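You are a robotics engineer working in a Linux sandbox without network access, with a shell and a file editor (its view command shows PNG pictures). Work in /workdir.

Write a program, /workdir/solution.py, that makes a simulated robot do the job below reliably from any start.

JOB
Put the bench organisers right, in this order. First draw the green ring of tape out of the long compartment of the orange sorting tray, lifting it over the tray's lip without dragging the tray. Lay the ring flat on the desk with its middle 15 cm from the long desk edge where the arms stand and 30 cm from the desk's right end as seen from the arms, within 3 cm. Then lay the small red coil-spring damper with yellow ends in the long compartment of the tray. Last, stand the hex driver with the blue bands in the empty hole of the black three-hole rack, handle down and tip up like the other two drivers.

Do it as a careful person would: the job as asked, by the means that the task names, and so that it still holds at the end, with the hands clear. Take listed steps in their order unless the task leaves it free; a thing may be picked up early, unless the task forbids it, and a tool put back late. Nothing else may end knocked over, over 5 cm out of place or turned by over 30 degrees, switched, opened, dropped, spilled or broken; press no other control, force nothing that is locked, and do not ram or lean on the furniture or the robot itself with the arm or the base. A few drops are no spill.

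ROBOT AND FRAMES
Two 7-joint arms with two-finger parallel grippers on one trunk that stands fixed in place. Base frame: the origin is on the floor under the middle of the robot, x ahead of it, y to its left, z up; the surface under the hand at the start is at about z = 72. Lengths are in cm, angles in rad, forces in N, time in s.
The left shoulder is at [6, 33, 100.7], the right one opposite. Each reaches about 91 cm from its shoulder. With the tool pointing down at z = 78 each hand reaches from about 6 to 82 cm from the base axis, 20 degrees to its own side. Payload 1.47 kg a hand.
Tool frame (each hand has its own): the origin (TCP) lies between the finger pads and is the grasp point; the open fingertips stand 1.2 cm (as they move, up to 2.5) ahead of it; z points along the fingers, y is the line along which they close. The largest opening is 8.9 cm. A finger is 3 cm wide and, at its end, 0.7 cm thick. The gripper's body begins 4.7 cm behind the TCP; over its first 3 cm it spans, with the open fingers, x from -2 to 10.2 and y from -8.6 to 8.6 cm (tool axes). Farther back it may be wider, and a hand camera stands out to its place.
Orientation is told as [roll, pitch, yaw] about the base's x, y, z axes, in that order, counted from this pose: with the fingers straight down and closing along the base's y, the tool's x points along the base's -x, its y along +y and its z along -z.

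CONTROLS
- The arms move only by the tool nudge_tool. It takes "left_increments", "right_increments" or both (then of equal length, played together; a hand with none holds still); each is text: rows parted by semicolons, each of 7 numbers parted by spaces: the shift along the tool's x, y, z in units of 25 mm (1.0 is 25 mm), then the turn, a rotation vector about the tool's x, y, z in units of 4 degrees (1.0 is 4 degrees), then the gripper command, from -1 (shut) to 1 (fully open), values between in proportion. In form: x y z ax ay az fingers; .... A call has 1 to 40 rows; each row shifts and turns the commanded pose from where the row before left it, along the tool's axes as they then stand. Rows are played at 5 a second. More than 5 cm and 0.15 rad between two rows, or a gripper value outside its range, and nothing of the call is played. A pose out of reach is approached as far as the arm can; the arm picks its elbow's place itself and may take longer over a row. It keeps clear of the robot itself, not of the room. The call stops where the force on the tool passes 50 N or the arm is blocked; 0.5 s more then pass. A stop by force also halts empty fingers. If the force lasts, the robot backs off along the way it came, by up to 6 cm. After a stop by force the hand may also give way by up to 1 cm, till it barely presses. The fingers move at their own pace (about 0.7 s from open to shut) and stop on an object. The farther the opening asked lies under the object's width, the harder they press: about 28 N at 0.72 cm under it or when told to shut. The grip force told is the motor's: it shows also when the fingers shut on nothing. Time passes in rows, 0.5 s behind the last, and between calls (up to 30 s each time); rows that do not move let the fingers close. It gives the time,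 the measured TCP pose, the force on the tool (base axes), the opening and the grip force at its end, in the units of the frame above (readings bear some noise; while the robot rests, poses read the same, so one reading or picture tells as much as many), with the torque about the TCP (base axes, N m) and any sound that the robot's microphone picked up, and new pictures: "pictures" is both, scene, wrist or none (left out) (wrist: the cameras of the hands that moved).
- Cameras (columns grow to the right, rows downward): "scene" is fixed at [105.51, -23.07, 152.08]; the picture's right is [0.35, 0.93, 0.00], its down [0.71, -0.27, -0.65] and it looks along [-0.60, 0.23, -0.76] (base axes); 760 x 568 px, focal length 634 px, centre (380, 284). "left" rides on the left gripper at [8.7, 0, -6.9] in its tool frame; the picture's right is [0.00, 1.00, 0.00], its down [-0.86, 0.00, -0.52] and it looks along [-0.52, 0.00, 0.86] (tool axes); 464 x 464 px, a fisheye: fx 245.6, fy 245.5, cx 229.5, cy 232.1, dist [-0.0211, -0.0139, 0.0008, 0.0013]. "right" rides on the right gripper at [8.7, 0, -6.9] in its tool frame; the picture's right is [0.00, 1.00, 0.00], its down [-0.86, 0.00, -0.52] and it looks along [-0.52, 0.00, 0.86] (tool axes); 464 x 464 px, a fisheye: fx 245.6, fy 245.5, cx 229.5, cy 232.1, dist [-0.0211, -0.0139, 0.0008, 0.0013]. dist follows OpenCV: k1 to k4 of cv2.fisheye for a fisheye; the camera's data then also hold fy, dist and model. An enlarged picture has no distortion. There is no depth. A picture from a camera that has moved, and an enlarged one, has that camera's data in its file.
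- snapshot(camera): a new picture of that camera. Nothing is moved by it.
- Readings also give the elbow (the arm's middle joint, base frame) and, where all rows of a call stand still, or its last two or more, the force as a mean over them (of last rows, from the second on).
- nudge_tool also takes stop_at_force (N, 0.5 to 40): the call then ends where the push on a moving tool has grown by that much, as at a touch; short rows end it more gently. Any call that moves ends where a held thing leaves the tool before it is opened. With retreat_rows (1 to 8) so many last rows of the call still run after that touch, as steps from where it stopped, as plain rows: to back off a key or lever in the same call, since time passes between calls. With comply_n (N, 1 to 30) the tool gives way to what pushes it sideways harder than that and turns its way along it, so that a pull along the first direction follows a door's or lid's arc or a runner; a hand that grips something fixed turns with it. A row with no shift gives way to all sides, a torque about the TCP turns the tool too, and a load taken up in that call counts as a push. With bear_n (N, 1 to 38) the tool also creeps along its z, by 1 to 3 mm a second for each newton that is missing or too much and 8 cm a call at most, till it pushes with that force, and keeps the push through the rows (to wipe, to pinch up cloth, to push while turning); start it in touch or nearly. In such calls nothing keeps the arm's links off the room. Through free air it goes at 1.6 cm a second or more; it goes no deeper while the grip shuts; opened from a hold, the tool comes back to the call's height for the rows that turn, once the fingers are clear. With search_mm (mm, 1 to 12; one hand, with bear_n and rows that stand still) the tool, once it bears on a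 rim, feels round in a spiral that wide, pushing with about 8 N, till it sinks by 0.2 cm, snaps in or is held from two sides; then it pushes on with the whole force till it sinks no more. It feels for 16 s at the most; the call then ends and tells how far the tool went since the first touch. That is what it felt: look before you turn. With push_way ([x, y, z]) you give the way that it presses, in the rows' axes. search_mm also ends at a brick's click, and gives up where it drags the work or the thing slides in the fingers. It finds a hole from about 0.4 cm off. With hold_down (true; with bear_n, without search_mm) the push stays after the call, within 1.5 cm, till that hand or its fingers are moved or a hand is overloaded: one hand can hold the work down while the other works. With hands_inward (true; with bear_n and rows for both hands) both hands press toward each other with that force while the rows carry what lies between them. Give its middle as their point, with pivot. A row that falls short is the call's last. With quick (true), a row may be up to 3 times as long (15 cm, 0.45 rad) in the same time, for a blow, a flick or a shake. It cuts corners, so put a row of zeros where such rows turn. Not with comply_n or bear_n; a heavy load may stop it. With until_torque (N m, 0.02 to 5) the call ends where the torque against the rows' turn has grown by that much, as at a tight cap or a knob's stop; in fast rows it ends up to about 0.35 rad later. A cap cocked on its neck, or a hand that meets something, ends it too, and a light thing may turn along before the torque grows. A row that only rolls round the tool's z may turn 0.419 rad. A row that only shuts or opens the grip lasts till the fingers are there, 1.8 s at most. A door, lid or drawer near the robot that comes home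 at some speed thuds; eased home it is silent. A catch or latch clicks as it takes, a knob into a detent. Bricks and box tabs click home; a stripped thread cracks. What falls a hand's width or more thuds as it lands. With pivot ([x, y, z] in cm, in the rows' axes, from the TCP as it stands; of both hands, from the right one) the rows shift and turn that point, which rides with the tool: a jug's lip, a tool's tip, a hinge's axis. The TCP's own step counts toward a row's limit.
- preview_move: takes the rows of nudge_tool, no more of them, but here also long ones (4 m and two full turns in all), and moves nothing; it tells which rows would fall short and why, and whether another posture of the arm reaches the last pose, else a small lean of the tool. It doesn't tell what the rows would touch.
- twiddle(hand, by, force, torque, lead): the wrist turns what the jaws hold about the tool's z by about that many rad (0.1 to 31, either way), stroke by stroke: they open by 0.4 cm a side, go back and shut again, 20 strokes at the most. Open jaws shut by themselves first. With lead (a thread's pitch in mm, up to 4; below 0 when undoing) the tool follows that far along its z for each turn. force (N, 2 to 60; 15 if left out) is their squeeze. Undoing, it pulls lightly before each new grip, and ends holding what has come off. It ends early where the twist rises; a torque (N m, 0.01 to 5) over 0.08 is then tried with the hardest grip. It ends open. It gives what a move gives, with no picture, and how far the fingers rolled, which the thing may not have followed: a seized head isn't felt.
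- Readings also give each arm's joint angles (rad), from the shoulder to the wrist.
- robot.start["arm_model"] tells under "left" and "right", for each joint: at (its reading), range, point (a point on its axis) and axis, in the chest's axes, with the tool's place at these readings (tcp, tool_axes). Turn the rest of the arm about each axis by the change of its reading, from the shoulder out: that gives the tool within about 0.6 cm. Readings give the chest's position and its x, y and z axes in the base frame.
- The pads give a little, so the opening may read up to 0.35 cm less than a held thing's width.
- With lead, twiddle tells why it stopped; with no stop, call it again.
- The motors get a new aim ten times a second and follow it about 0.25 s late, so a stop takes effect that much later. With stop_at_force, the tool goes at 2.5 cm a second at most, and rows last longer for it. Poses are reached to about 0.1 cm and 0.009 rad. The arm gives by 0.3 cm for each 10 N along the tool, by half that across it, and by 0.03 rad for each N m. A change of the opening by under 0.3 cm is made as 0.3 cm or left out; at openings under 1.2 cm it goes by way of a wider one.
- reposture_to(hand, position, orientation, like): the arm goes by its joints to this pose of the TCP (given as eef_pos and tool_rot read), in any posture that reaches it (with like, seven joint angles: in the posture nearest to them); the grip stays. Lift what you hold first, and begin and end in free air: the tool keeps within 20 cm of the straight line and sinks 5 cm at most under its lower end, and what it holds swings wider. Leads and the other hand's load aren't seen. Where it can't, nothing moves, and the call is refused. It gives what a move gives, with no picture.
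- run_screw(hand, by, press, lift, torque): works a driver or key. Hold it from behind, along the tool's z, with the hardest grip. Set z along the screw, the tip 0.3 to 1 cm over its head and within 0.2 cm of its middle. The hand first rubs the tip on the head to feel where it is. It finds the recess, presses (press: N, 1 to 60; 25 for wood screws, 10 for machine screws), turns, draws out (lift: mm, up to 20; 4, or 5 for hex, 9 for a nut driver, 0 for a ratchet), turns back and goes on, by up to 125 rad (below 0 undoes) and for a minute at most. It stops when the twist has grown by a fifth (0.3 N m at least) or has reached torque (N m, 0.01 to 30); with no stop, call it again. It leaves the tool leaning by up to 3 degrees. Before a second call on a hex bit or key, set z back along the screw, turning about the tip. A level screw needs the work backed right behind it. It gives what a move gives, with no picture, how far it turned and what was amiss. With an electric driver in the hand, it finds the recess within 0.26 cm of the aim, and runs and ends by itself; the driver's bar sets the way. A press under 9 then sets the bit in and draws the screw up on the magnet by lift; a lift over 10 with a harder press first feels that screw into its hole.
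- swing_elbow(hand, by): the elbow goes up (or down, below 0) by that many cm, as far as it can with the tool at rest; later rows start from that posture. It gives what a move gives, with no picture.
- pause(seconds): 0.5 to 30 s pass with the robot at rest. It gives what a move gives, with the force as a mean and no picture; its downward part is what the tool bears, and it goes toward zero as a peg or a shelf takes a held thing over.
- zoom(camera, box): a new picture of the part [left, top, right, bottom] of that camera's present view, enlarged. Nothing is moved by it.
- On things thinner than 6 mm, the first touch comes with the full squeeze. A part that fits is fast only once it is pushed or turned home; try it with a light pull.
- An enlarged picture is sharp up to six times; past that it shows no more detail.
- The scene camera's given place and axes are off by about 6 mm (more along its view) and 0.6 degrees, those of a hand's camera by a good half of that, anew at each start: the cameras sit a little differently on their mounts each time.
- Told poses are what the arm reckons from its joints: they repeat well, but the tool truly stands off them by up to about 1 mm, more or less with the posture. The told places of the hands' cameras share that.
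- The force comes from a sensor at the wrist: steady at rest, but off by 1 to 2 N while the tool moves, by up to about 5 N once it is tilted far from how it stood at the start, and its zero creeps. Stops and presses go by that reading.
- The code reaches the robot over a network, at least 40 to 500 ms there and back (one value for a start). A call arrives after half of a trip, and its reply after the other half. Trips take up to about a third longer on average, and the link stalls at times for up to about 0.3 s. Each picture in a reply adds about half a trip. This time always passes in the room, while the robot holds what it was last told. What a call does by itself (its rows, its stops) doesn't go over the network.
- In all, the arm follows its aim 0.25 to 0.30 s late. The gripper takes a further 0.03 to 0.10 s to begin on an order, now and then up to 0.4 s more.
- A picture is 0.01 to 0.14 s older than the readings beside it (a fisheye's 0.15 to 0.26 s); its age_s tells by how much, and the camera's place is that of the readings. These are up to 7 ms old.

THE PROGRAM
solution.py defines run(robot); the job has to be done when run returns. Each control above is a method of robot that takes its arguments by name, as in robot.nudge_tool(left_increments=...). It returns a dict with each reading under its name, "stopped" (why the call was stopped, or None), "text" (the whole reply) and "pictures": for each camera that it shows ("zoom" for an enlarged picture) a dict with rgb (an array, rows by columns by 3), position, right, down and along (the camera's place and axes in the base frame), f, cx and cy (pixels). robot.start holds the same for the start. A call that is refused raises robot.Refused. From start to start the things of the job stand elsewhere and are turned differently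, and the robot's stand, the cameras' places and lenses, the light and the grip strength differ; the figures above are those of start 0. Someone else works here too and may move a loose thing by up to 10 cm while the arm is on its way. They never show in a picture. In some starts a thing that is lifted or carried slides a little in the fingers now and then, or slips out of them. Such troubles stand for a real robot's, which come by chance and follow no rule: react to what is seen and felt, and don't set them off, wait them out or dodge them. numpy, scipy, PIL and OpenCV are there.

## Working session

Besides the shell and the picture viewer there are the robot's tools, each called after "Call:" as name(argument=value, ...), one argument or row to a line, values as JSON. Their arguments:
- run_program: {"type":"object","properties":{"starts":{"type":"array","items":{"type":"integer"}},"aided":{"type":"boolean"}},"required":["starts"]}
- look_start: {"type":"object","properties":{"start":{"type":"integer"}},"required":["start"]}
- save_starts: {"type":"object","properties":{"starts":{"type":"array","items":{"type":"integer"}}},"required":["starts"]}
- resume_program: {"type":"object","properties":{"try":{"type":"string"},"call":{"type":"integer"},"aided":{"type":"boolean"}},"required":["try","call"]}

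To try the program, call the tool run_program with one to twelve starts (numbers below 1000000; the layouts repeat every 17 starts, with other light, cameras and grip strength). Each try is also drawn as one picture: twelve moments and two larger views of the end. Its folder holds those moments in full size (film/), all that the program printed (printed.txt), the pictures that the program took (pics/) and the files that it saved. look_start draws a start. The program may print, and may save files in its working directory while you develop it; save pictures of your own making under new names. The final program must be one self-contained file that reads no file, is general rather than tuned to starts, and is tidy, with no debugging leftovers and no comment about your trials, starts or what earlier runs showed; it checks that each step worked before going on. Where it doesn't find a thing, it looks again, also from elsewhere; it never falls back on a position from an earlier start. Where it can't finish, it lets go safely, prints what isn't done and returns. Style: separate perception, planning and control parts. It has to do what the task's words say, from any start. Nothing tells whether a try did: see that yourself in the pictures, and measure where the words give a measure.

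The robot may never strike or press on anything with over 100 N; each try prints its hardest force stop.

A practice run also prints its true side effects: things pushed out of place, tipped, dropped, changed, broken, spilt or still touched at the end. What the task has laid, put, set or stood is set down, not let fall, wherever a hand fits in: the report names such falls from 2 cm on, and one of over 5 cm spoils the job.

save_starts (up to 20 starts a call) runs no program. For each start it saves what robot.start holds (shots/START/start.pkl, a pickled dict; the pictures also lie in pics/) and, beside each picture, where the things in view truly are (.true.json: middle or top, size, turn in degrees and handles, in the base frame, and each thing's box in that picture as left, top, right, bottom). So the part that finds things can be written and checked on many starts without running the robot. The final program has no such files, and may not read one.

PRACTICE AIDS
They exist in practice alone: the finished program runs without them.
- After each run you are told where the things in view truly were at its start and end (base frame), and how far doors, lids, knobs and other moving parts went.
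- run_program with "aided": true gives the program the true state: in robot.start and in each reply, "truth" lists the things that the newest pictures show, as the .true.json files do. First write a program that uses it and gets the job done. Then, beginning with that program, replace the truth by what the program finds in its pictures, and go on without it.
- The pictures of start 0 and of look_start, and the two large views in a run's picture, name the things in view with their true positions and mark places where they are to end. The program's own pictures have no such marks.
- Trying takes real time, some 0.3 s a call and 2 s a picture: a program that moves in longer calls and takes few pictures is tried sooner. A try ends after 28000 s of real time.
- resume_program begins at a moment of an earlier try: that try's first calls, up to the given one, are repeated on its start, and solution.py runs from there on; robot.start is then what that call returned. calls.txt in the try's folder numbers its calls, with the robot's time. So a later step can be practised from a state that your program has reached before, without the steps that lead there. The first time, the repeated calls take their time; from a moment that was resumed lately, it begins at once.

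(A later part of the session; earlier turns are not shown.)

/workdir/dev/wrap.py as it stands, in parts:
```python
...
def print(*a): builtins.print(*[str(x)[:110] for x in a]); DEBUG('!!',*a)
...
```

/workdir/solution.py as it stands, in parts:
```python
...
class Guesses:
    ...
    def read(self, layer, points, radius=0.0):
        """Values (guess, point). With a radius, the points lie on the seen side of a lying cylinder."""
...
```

Call:
run_program(
  starts=[115,117,118,119,120],
)

```text
start 115: the program ran to its end; ended at 262 s after 149 calls; force stops 0; side effects: none; picture: runs/040_start115/film.png
truly, at the start (base frame, cm): insulating tape middle [38.7, 5.0, 73.3], turned -90.0 degrees; desk front top [32.0, 33.0, 72.0], turned -90.0 degrees; spare damper middle [23.5, 21.6, 72.7], turned 67.0 degrees; sorting tray top [38.7, 5.0, 72.4], turned -90.0 degrees; blue banded hex driver middle [30.4, -27.0, 72.8], turned -90.0 degrees; left rack hole top [63.0, -33.8, 72.4], turned -90.0 degrees; bottle cap middle [62.5, -24.0, 82.7], turned -90.0 degrees; red banded hex driver middle [63.0, -37.0, 80.8], turned -90.0 degrees; silver banded hex driver middle [63.0, -40.2, 80.8], turned -90.0 degrees; dusting brush middle [53.0, -25.0, 72.8], turned -82.0 degrees; cell checker middle [53.0, 6.0, 73.2], turned -98.0 degrees; cleaning toothbrush middle [48.5, -25.0, 72.8], turned -87.0 degrees; sponge middle [53.0, -6.0, 73.6]; shock oil bottle middle [62.5, -24.0, 77.6], turned -90.0 degrees; driver rack middle [63.0, -37.0, 74.5], turned -90.0 degrees; sorting tray middle [35.0, 5.0, 73.1], turned -90.0 degrees
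truly, at the end (base frame, cm): insulating tape middle [33.2, -15.1, 72.9], turned -90.0 degrees; desk front top [32.0, 33.0, 72.0], turned -90.0 degrees; spare damper middle [38.7, 4.9, 73.1], turned 90.0 degrees; sorting tray top [38.7, 5.0, 72.4], turned -90.0 degrees; blue banded hex driver middle [63.1, -34.0, 80.8], turned 74.0 degrees; left rack hole top [63.0, -33.8, 72.4], turned -90.0 degrees; large sealing ring middle [53.6, 61.3, 72.9], turned -90.0 degrees; motor mount middle [55.0, 68.1, 73.2], turned -110.0 degrees; socket spanner middle [57.1, 64.7, 73.2], turned -125.0 degrees; foam tape pad middle [55.5, 72.9, 73.2], turned -118.0 degrees; bag zip strip middle [61.1, 53.5, 72.5], turned -90.0 degrees; silver banded hex driver middle [63.0, -40.2, 80.8], turned -90.0 degrees; red banded hex driver middle [63.0, -37.0, 80.8], turned -90.0 degrees; spares bag film middle [61.0, 71.2, 73.8], its own corners [[50.2, 88.5, 73.0], [50.2, 53.9, 72.5], [71.9, 53.9, 72.5], [71.9, 88.5, 73.0]], 93% lying open
truly, parts that move: kitchen scale tare button slides from 0 (shut) to 2 (open) mm: -0 at the start, -0 to -0 on the way, -0 at the end; charger start button slides from 0 (shut) to 2 (open) mm: -0 at the start, -0 to -0 on the way, -0 at the end; charger mode dial turns from -35 (shut) to 35 (open) degrees: 35 at the start, 35 to 35 on the way, 35 at the end
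Setback: stopped in row 7 (left hand): the held thing left the tool
All three steps are done.

start 117: the program ran to its end; ended at 200 s after 107 calls; force stops 0; side effects: none; picture: runs/040_start117/film.png
truly, at the start (base frame, cm): insulating tape middle [38.7, 15.0, 73.3], turned -90.0 degrees; desk front top [32.0, 43.0, 72.0], turned -90.0 degrees; spare damper middle [38.7, 29.7, 72.7], turned 169.0 degrees; sorting tray top [38.7, 15.0, 72.4], turned -90.0 degrees; blue banded hex driver middle [30.4, -17.0, 72.8], turned -90.0 degrees; left rack hole top [63.0, -23.8, 72.4], turned -90.0 degrees; charger start button middle [64.2, 23.1, 76.2], slid to -0.0 (shut 0.0, open 0.2); bottle cap middle [62.5, -14.0, 82.7], turned -90.0 degrees; charger mode dial middle [64.2, 26.4, 77.0], turned to 35.0 degrees (shut -35.0, open 35.0); battery charger middle [67.0, 28.0, 74.6], turned -90.0 degrees; red banded hex driver middle [63.0, -27.0, 80.8], turned -90.0 degrees; dusting brush middle [53.0, -15.0, 72.8], turned -82.0 degrees; measuring cup middle [62.5, 7.5, 75.0], turned -90.0 degrees; shock oil bottle middle [62.5, -14.0, 77.6], turned -90.0 degrees; charger mains plug middle [82.3, 17.0, 78.6], turned -90.0 degrees; cleaning toothbrush middle [48.5, -15.0, 72.8], turned -87.0 degrees
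truly, at the end (base frame, cm): insulating tape middle [33.3, -4.5, 72.9], turned -84.0 degrees; desk front top [32.0, 43.0, 72.0], turned -90.0 degrees; spare damper middle [38.8, 15.2, 73.1], turned 91.0 degrees; sorting tray top [38.7, 15.0, 72.4], turned -90.0 degrees; blue banded hex driver middle [63.0, -23.8, 80.8], turned 72.0 degrees; left rack hole top [63.0, -23.8, 72.4], turned -90.0 degrees; parts dish middle [52.5, 38.4, 72.8], turned -90.0 degrees; large sealing ring middle [53.6, 71.3, 72.9], turned -90.0 degrees; small sealing ring middle [55.9, 71.5, 73.0], turned -89.0 degrees; bag zip strip middle [61.1, 63.5, 72.5], turned -90.0 degrees; socket spanner middle [57.1, 74.7, 73.2], turned -125.0 degrees; motor mount middle [55.0, 78.1, 73.2], turned -110.0 degrees
truly, parts that move: charger start button slides from 0 (shut) to 2 (open) mm: -0 at the start, -0 to -0 on the way, -0 at the end; charger mode dial turns from -35 (shut) to 35 (open) degrees: 35 at the start, 35 to 35 on the way, 35 at the end; kitchen scale tare button slides from 0 (shut) to 2 (open) mm: -0 at the start, -0 to -0 on the way, -0 at the end
All three steps are done.

start 118: the program ran to its end; ended at 236 s after 139 calls; force stops 0; side effects: none; picture: runs/040_start118/film.png
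truly, at the start (base frame, cm): insulating tape middle [38.7, 10.0, 73.3], turned -90.0 degrees; desk front top [32.0, 38.0, 72.0], turned -90.0 degrees; spare damper middle [37.6, 52.3, 72.7], turned -162.0 degrees; sorting tray top [38.7, 10.0, 72.4], turned -90.0 degrees; blue banded hex driver middle [30.4, -22.0, 72.8], turned -90.0 degrees; left rack hole top [63.0, -28.8, 72.4], turned -90.0 degrees; bottle cap middle [62.5, -19.0, 82.7], turned -90.0 degrees; shock oil bottle middle [62.5, -19.0, 77.6], turned -90.0 degrees; red banded hex driver middle [63.0, -32.0, 80.8], turned -90.0 degrees; dusting brush middle [53.0, -20.0, 72.8], turned -82.0 degrees; silver banded hex driver middle [63.0, -35.2, 80.8], turned -90.0 degrees; cleaning toothbrush middle [48.5, -20.0, 72.8], turned -87.0 degrees; driver rack middle [63.0, -32.0, 74.5], turned -90.0 degrees; charger mode dial middle [64.2, 21.4, 77.0], turned to 35.0 degrees (shut -35.0, open 35.0); charger start button middle [64.2, 18.1, 76.2], slid to -0.0 (shut 0.0, open 0.2); wheel nut middle [51.6, 32.6, 72.7], turned -70.0 degrees
truly, at the end (base frame, cm): insulating tape middle [33.2, -9.6, 72.9], turned -90.0 degrees; desk front top [32.0, 38.0, 72.0], turned -90.0 degrees; spare damper middle [38.8, 9.9, 73.1], turned -90.0 degrees; sorting tray top [38.7, 10.0, 72.4], turned -90.0 degrees; blue banded hex driver middle [63.0, -28.8, 80.8], turned 176.0 degrees; left rack hole top [63.0, -28.8, 72.4], turned -90.0 degrees; large sealing ring middle [53.6, 66.3, 72.9], turned -90.0 degrees; socket spanner middle [57.1, 69.7, 73.2], turned -125.0 degrees; wheel nut middle [51.6, 34.3, 72.7], turned -90.0 degrees; motor mount middle [55.0, 73.1, 73.2], turned -110.0 degrees; bag zip strip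 middle [61.1, 58.5, 72.5], turned -90.0 degrees; wheel nut middle [51.6, 32.6, 72.7], turned -70.0 degrees; wheel nut middle [53.4, 34.3, 72.7], turned -50.0 degrees; parts dish middle [52.5, 33.4, 72.8], turned -90.0 degrees; wheel nut middle [53.4, 32.6, 72.7], turned -30.0 degrees; foam tape pad middle [55.5, 77.9, 73.2], turned -118.0 degrees
truly, parts that move: charger mode dial turns from -35 (shut) to 35 (open) degrees: 35 at the start, 35 to 35 on the way, 35 at the end; charger start button slides from 0 (shut) to 2 (open) mm: -0 at the start, -0 to -0 on the way, -0 at the end; kitchen scale tare button slides from 0 (shut) to 2 (open) mm: -0 at the start, -0 to -0 on the way, -0 at the end
Setback: stopped (right hand): the held thing left the tool
All three steps are done.

start 119: the program ran to its end; ended at 189 s after 119 calls; force stops 0; side effects: none; picture: runs/040_start119/film.png
truly, at the start (base frame, cm): insulating tape middle [43.7, 5.0, 73.3], turned -90.0 degrees; desk front top [37.0, 33.0, 72.0], turned -90.0 degrees; spare damper middle [49.5, 36.5, 72.7], turned -115.0 degrees; sorting tray top [43.7, 5.0, 72.4], turned -90.0 degrees; blue banded hex driver middle [35.4, -27.0, 72.8], turned -90.0 degrees; left rack hole top [68.0, -33.8, 72.4], turned -90.0 degrees; bottle cap middle [67.5, -24.0, 82.7], turned -90.0 degrees; cleaning toothbrush middle [53.5, -25.0, 72.8], turned -87.0 degrees; dusting brush middle [58.0, -25.0, 72.8], turned -82.0 degrees; rod end middle [38.1, 8.5, 72.6], turned -100.0 degrees; shock oil bottle middle [67.5, -24.0, 77.6], turned -90.0 degrees; sorting tray middle [40.0, 5.0, 73.1], turned -90.0 degrees; rod end middle [37.5, 7.1, 72.6], turned -15.0 degrees; rod end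 middle [35.2, 9.0, 72.6], turned -70.0 degrees; ball bearing middle [38.0, 2.2, 72.6], turned -90.0 degrees; red banded hex driver middle [68.0, -37.0, 80.8], turned -90.0 degrees
truly, at the end (base frame, cm): insulating tape middle [37.8, -14.7, 72.9], turned -90.0 degrees; desk front top [37.0, 33.0, 72.0], turned -90.0 degrees; spare damper middle [43.6, 5.1, 73.1], turned -90.0 degrees; sorting tray top [43.7, 5.0, 72.4], turned -90.0 degrees; blue banded hex driver middle [68.1, -33.7, 80.8], turned 88.0 degrees; left rack hole top [68.0, -33.8, 72.4], turned -90.0 degrees; large sealing ring middle [58.6, 61.3, 72.9], turned -90.0 degrees; motor mount middle [60.0, 68.1, 73.2], turned -110.0 degrees; socket spanner middle [62.1, 64.7, 73.2], turned -125.0 degrees
truly, parts that move: kitchen scale tare button slides from 0 (shut) to 2 (open) mm: -0 at the start, -0 to -0 on the way, -0 at the end; charger start button slides from 0 (shut) to 2 (open) mm: -0 at the start, -0 to -0 on the way, -0 at the end; charger mode dial turns from -35 (shut) to 35 (open) degrees: 35 at the start, 35 to 35 on the way, 35 at the end
All three steps are done.

start 120: the program ran to its end; ended at 162 s after 107 calls; force stops 0; side effects: none; picture: runs/040_start120/film.png
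truly, at the start (base frame, cm): insulating tape middle [43.7, 10.0, 73.3], turned -90.0 degrees; desk front top [37.0, 38.0, 72.0], turned -90.0 degrees; spare damper middle [25.4, 7.7, 72.7], turned -61.0 degrees; sorting tray top [43.7, 10.0, 72.4], turned -90.0 degrees; blue banded hex driver middle [35.4, -22.0, 72.8], turned -90.0 degrees; left rack hole top [68.0, -28.8, 72.4], turned -90.0 degrees; bottle cap middle [67.5, -19.0, 82.7], turned -90.0 degrees; sorting tray middle [40.0, 10.0, 73.1], turned -90.0 degrees; ball bearing middle [38.0, 7.2, 72.6], turned -90.0 degrees; rod end middle [37.5, 12.1, 72.6], turned -15.0 degrees; rod end middle [38.1, 13.5, 72.6], turned -100.0 degrees; ball bearing middle [36.0, 5.7, 72.6], turned -90.0 degrees; ball bearing middle [35.0, 8.0, 72.6], turned -90.0 degrees; cleaning toothbrush middle [53.5, -20.0, 72.8], turned -87.0 degrees; rod end middle [35.2, 14.0, 72.6], turned -70.0 degrees; red banded hex driver middle [68.0, -32.0, 80.8], turned -90.0 degrees
truly, at the end (base frame, cm): insulating tape middle [37.7, -9.3, 72.9], turned -90.0 degrees; desk front top [37.0, 38.0, 72.0], turned -90.0 degrees; spare damper middle [43.6, 10.0, 73.1], turned -90.0 degrees; sorting tray top [43.7, 10.0, 72.4], turned -90.0 degrees; blue banded hex driver middle [67.9, -28.9, 80.8], turned 71.0 degrees; left rack hole top [68.0, -28.8, 72.4], turned -90.0 degrees; large sealing ring middle [58.6, 66.3, 72.9], turned -90.0 degrees
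truly, parts that move: charger mode dial turns from -35 (shut) to 35 (open) degrees: 35 at the start, 35 to 35 on the way, 35 at the end; kitchen scale tare button slides from 0 (shut) to 2 (open) mm: -0 at the start, -0 to -0 on the way, -0 at the end; charger start button slides from 0 (shut) to 2 (open) mm: -0 at the start, -0 to -0 on the way, -0 at the end
All three steps are done.
```

View /workdir/runs/040_start118/film.png

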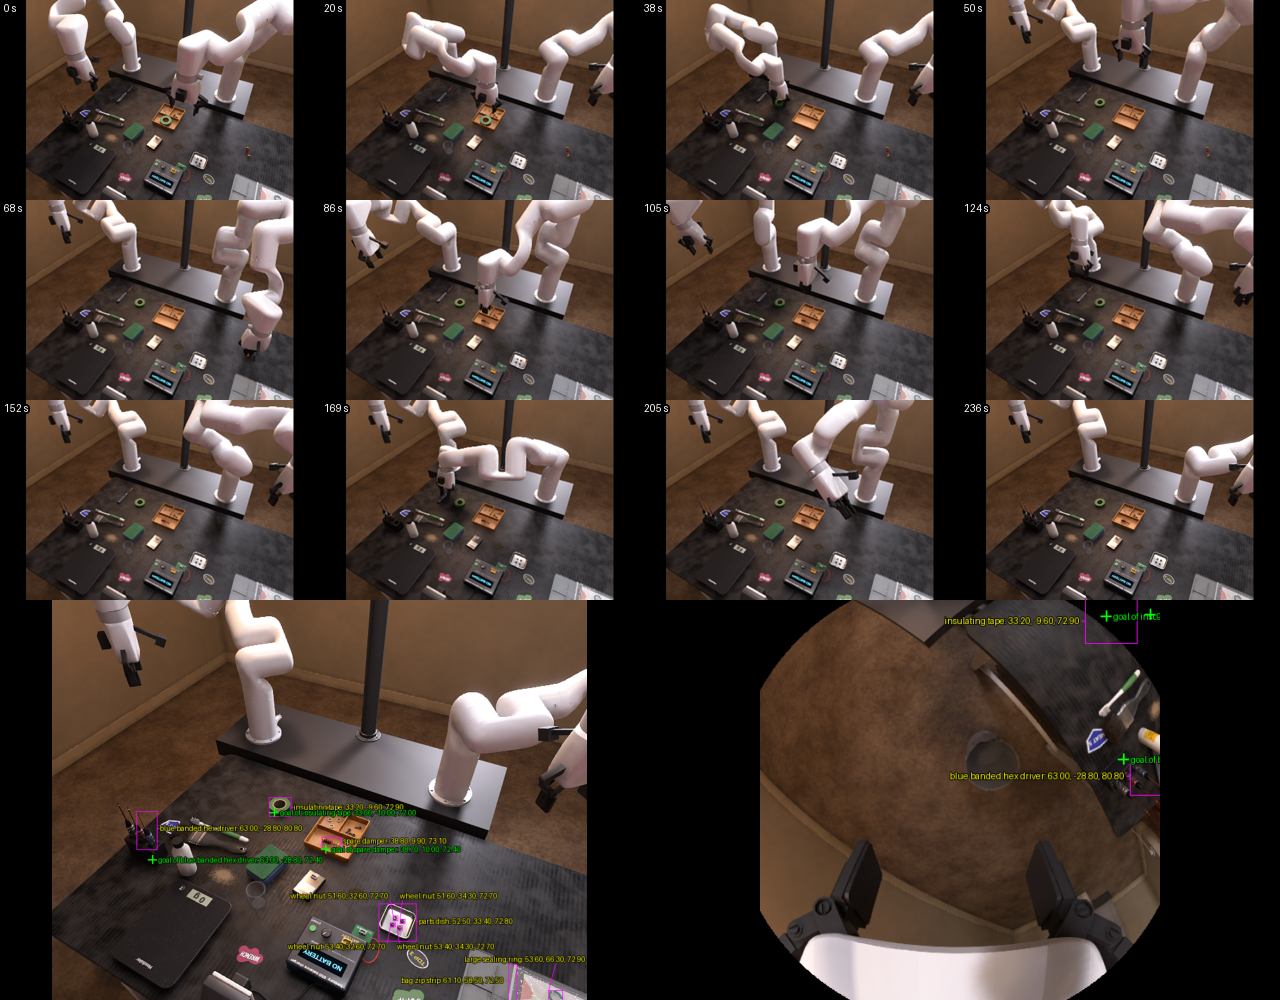

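View /workdir/runs/040_start115/film.png

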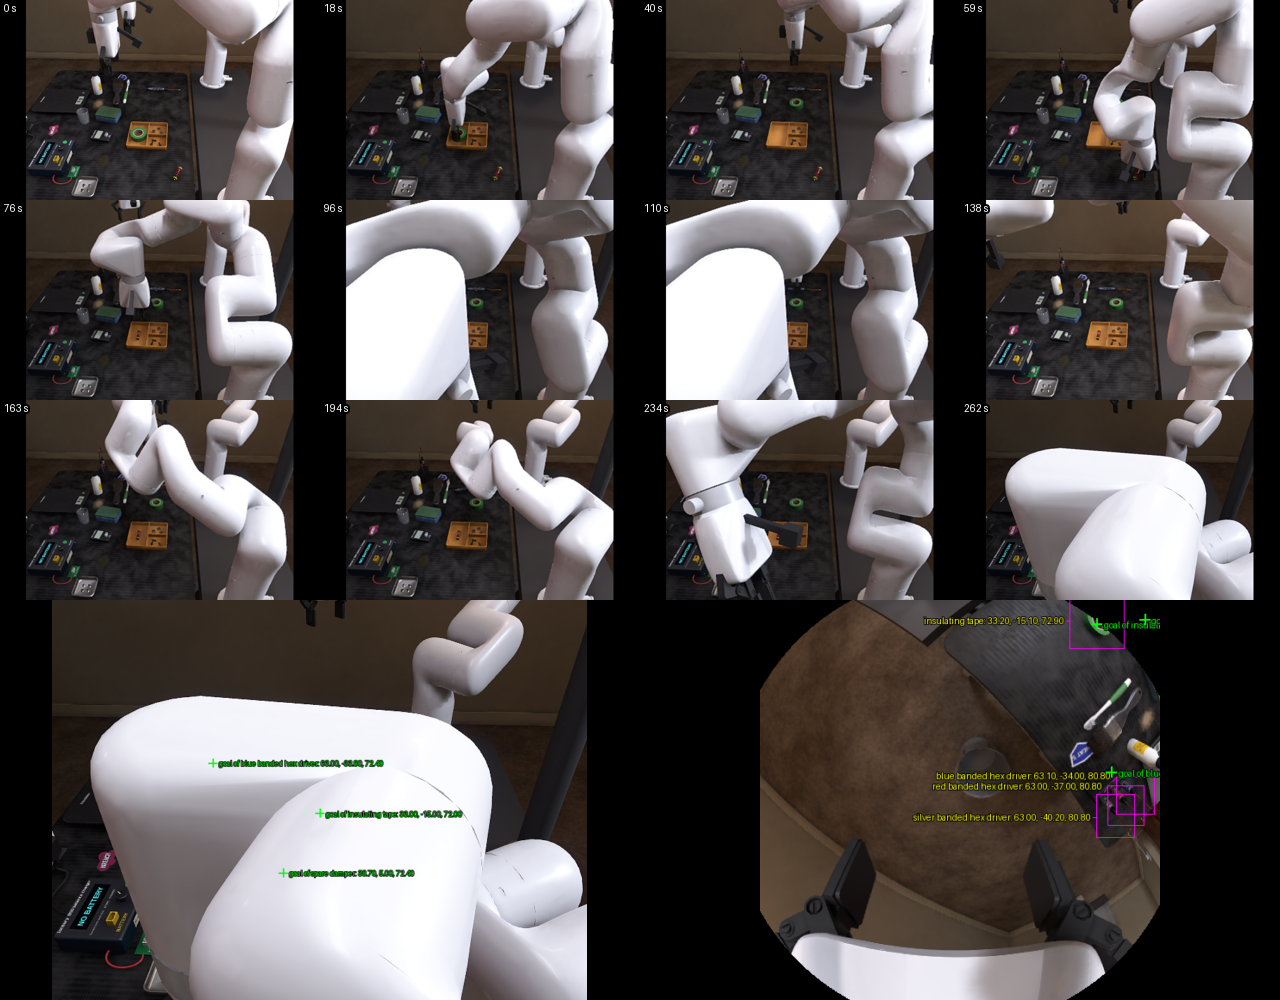

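```bash
cd /workdir && for d in runs/039_start* runs/040_start*; do echo "$d: $(grep -c 'left the tool' $d/printed.txt) slips; $(grep -c Setback $d/printed.txt) setbacks; $(tail -1 $d/printed.txt)"; done; grep -n -i -E "truth|debug|open\(|imwrite|pickle|start [0-9]" solution.py | head; python3 -c "import ast;ast.parse(open('solution.py').read());print('ok')"
```

```text
runs/039_start104: 0 slips; 0 setbacks; All three steps are done.
runs/039_start105: 3 slips; 4 setbacks; All three steps are done.
runs/039_start106: 0 slips; 0 setbacks; All three steps are done.
runs/039_start107: 0 slips; 0 setbacks; All three steps are done.
runs/039_start108: 1 slips; 1 setbacks; All three steps are done.
runs/039_start109: 0 slips; 0 setbacks; All three steps are done.
runs/039_start110: 0 slips; 0 setbacks; All three steps are done.
runs/039_start111: 0 slips; 0 setbacks; All three steps are done.
runs/039_start112: 0 slips; 1 setbacks; All three steps are done.
runs/039_start113: 0 slips; 0 setbacks; All three steps are done.
runs/039_start114: 0 slips; 1 setbacks; All three steps are done.
runs/039_start116: 1 slips; 2 setbacks; All three steps are done.
runs/040_start115: 1 slips; 1 setbacks; All three steps are done.
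runs/040_start117: 0 slips; 0 setbacks; All three steps are done.
runs/040_start118: 1 slips; 1 setbacks; All three steps are done.
runs/040_start119: 0 slips; 0 setbacks; All three steps are done.
runs/040_start120: 0 slips; 0 setbacks; All three steps are done.
ok
```

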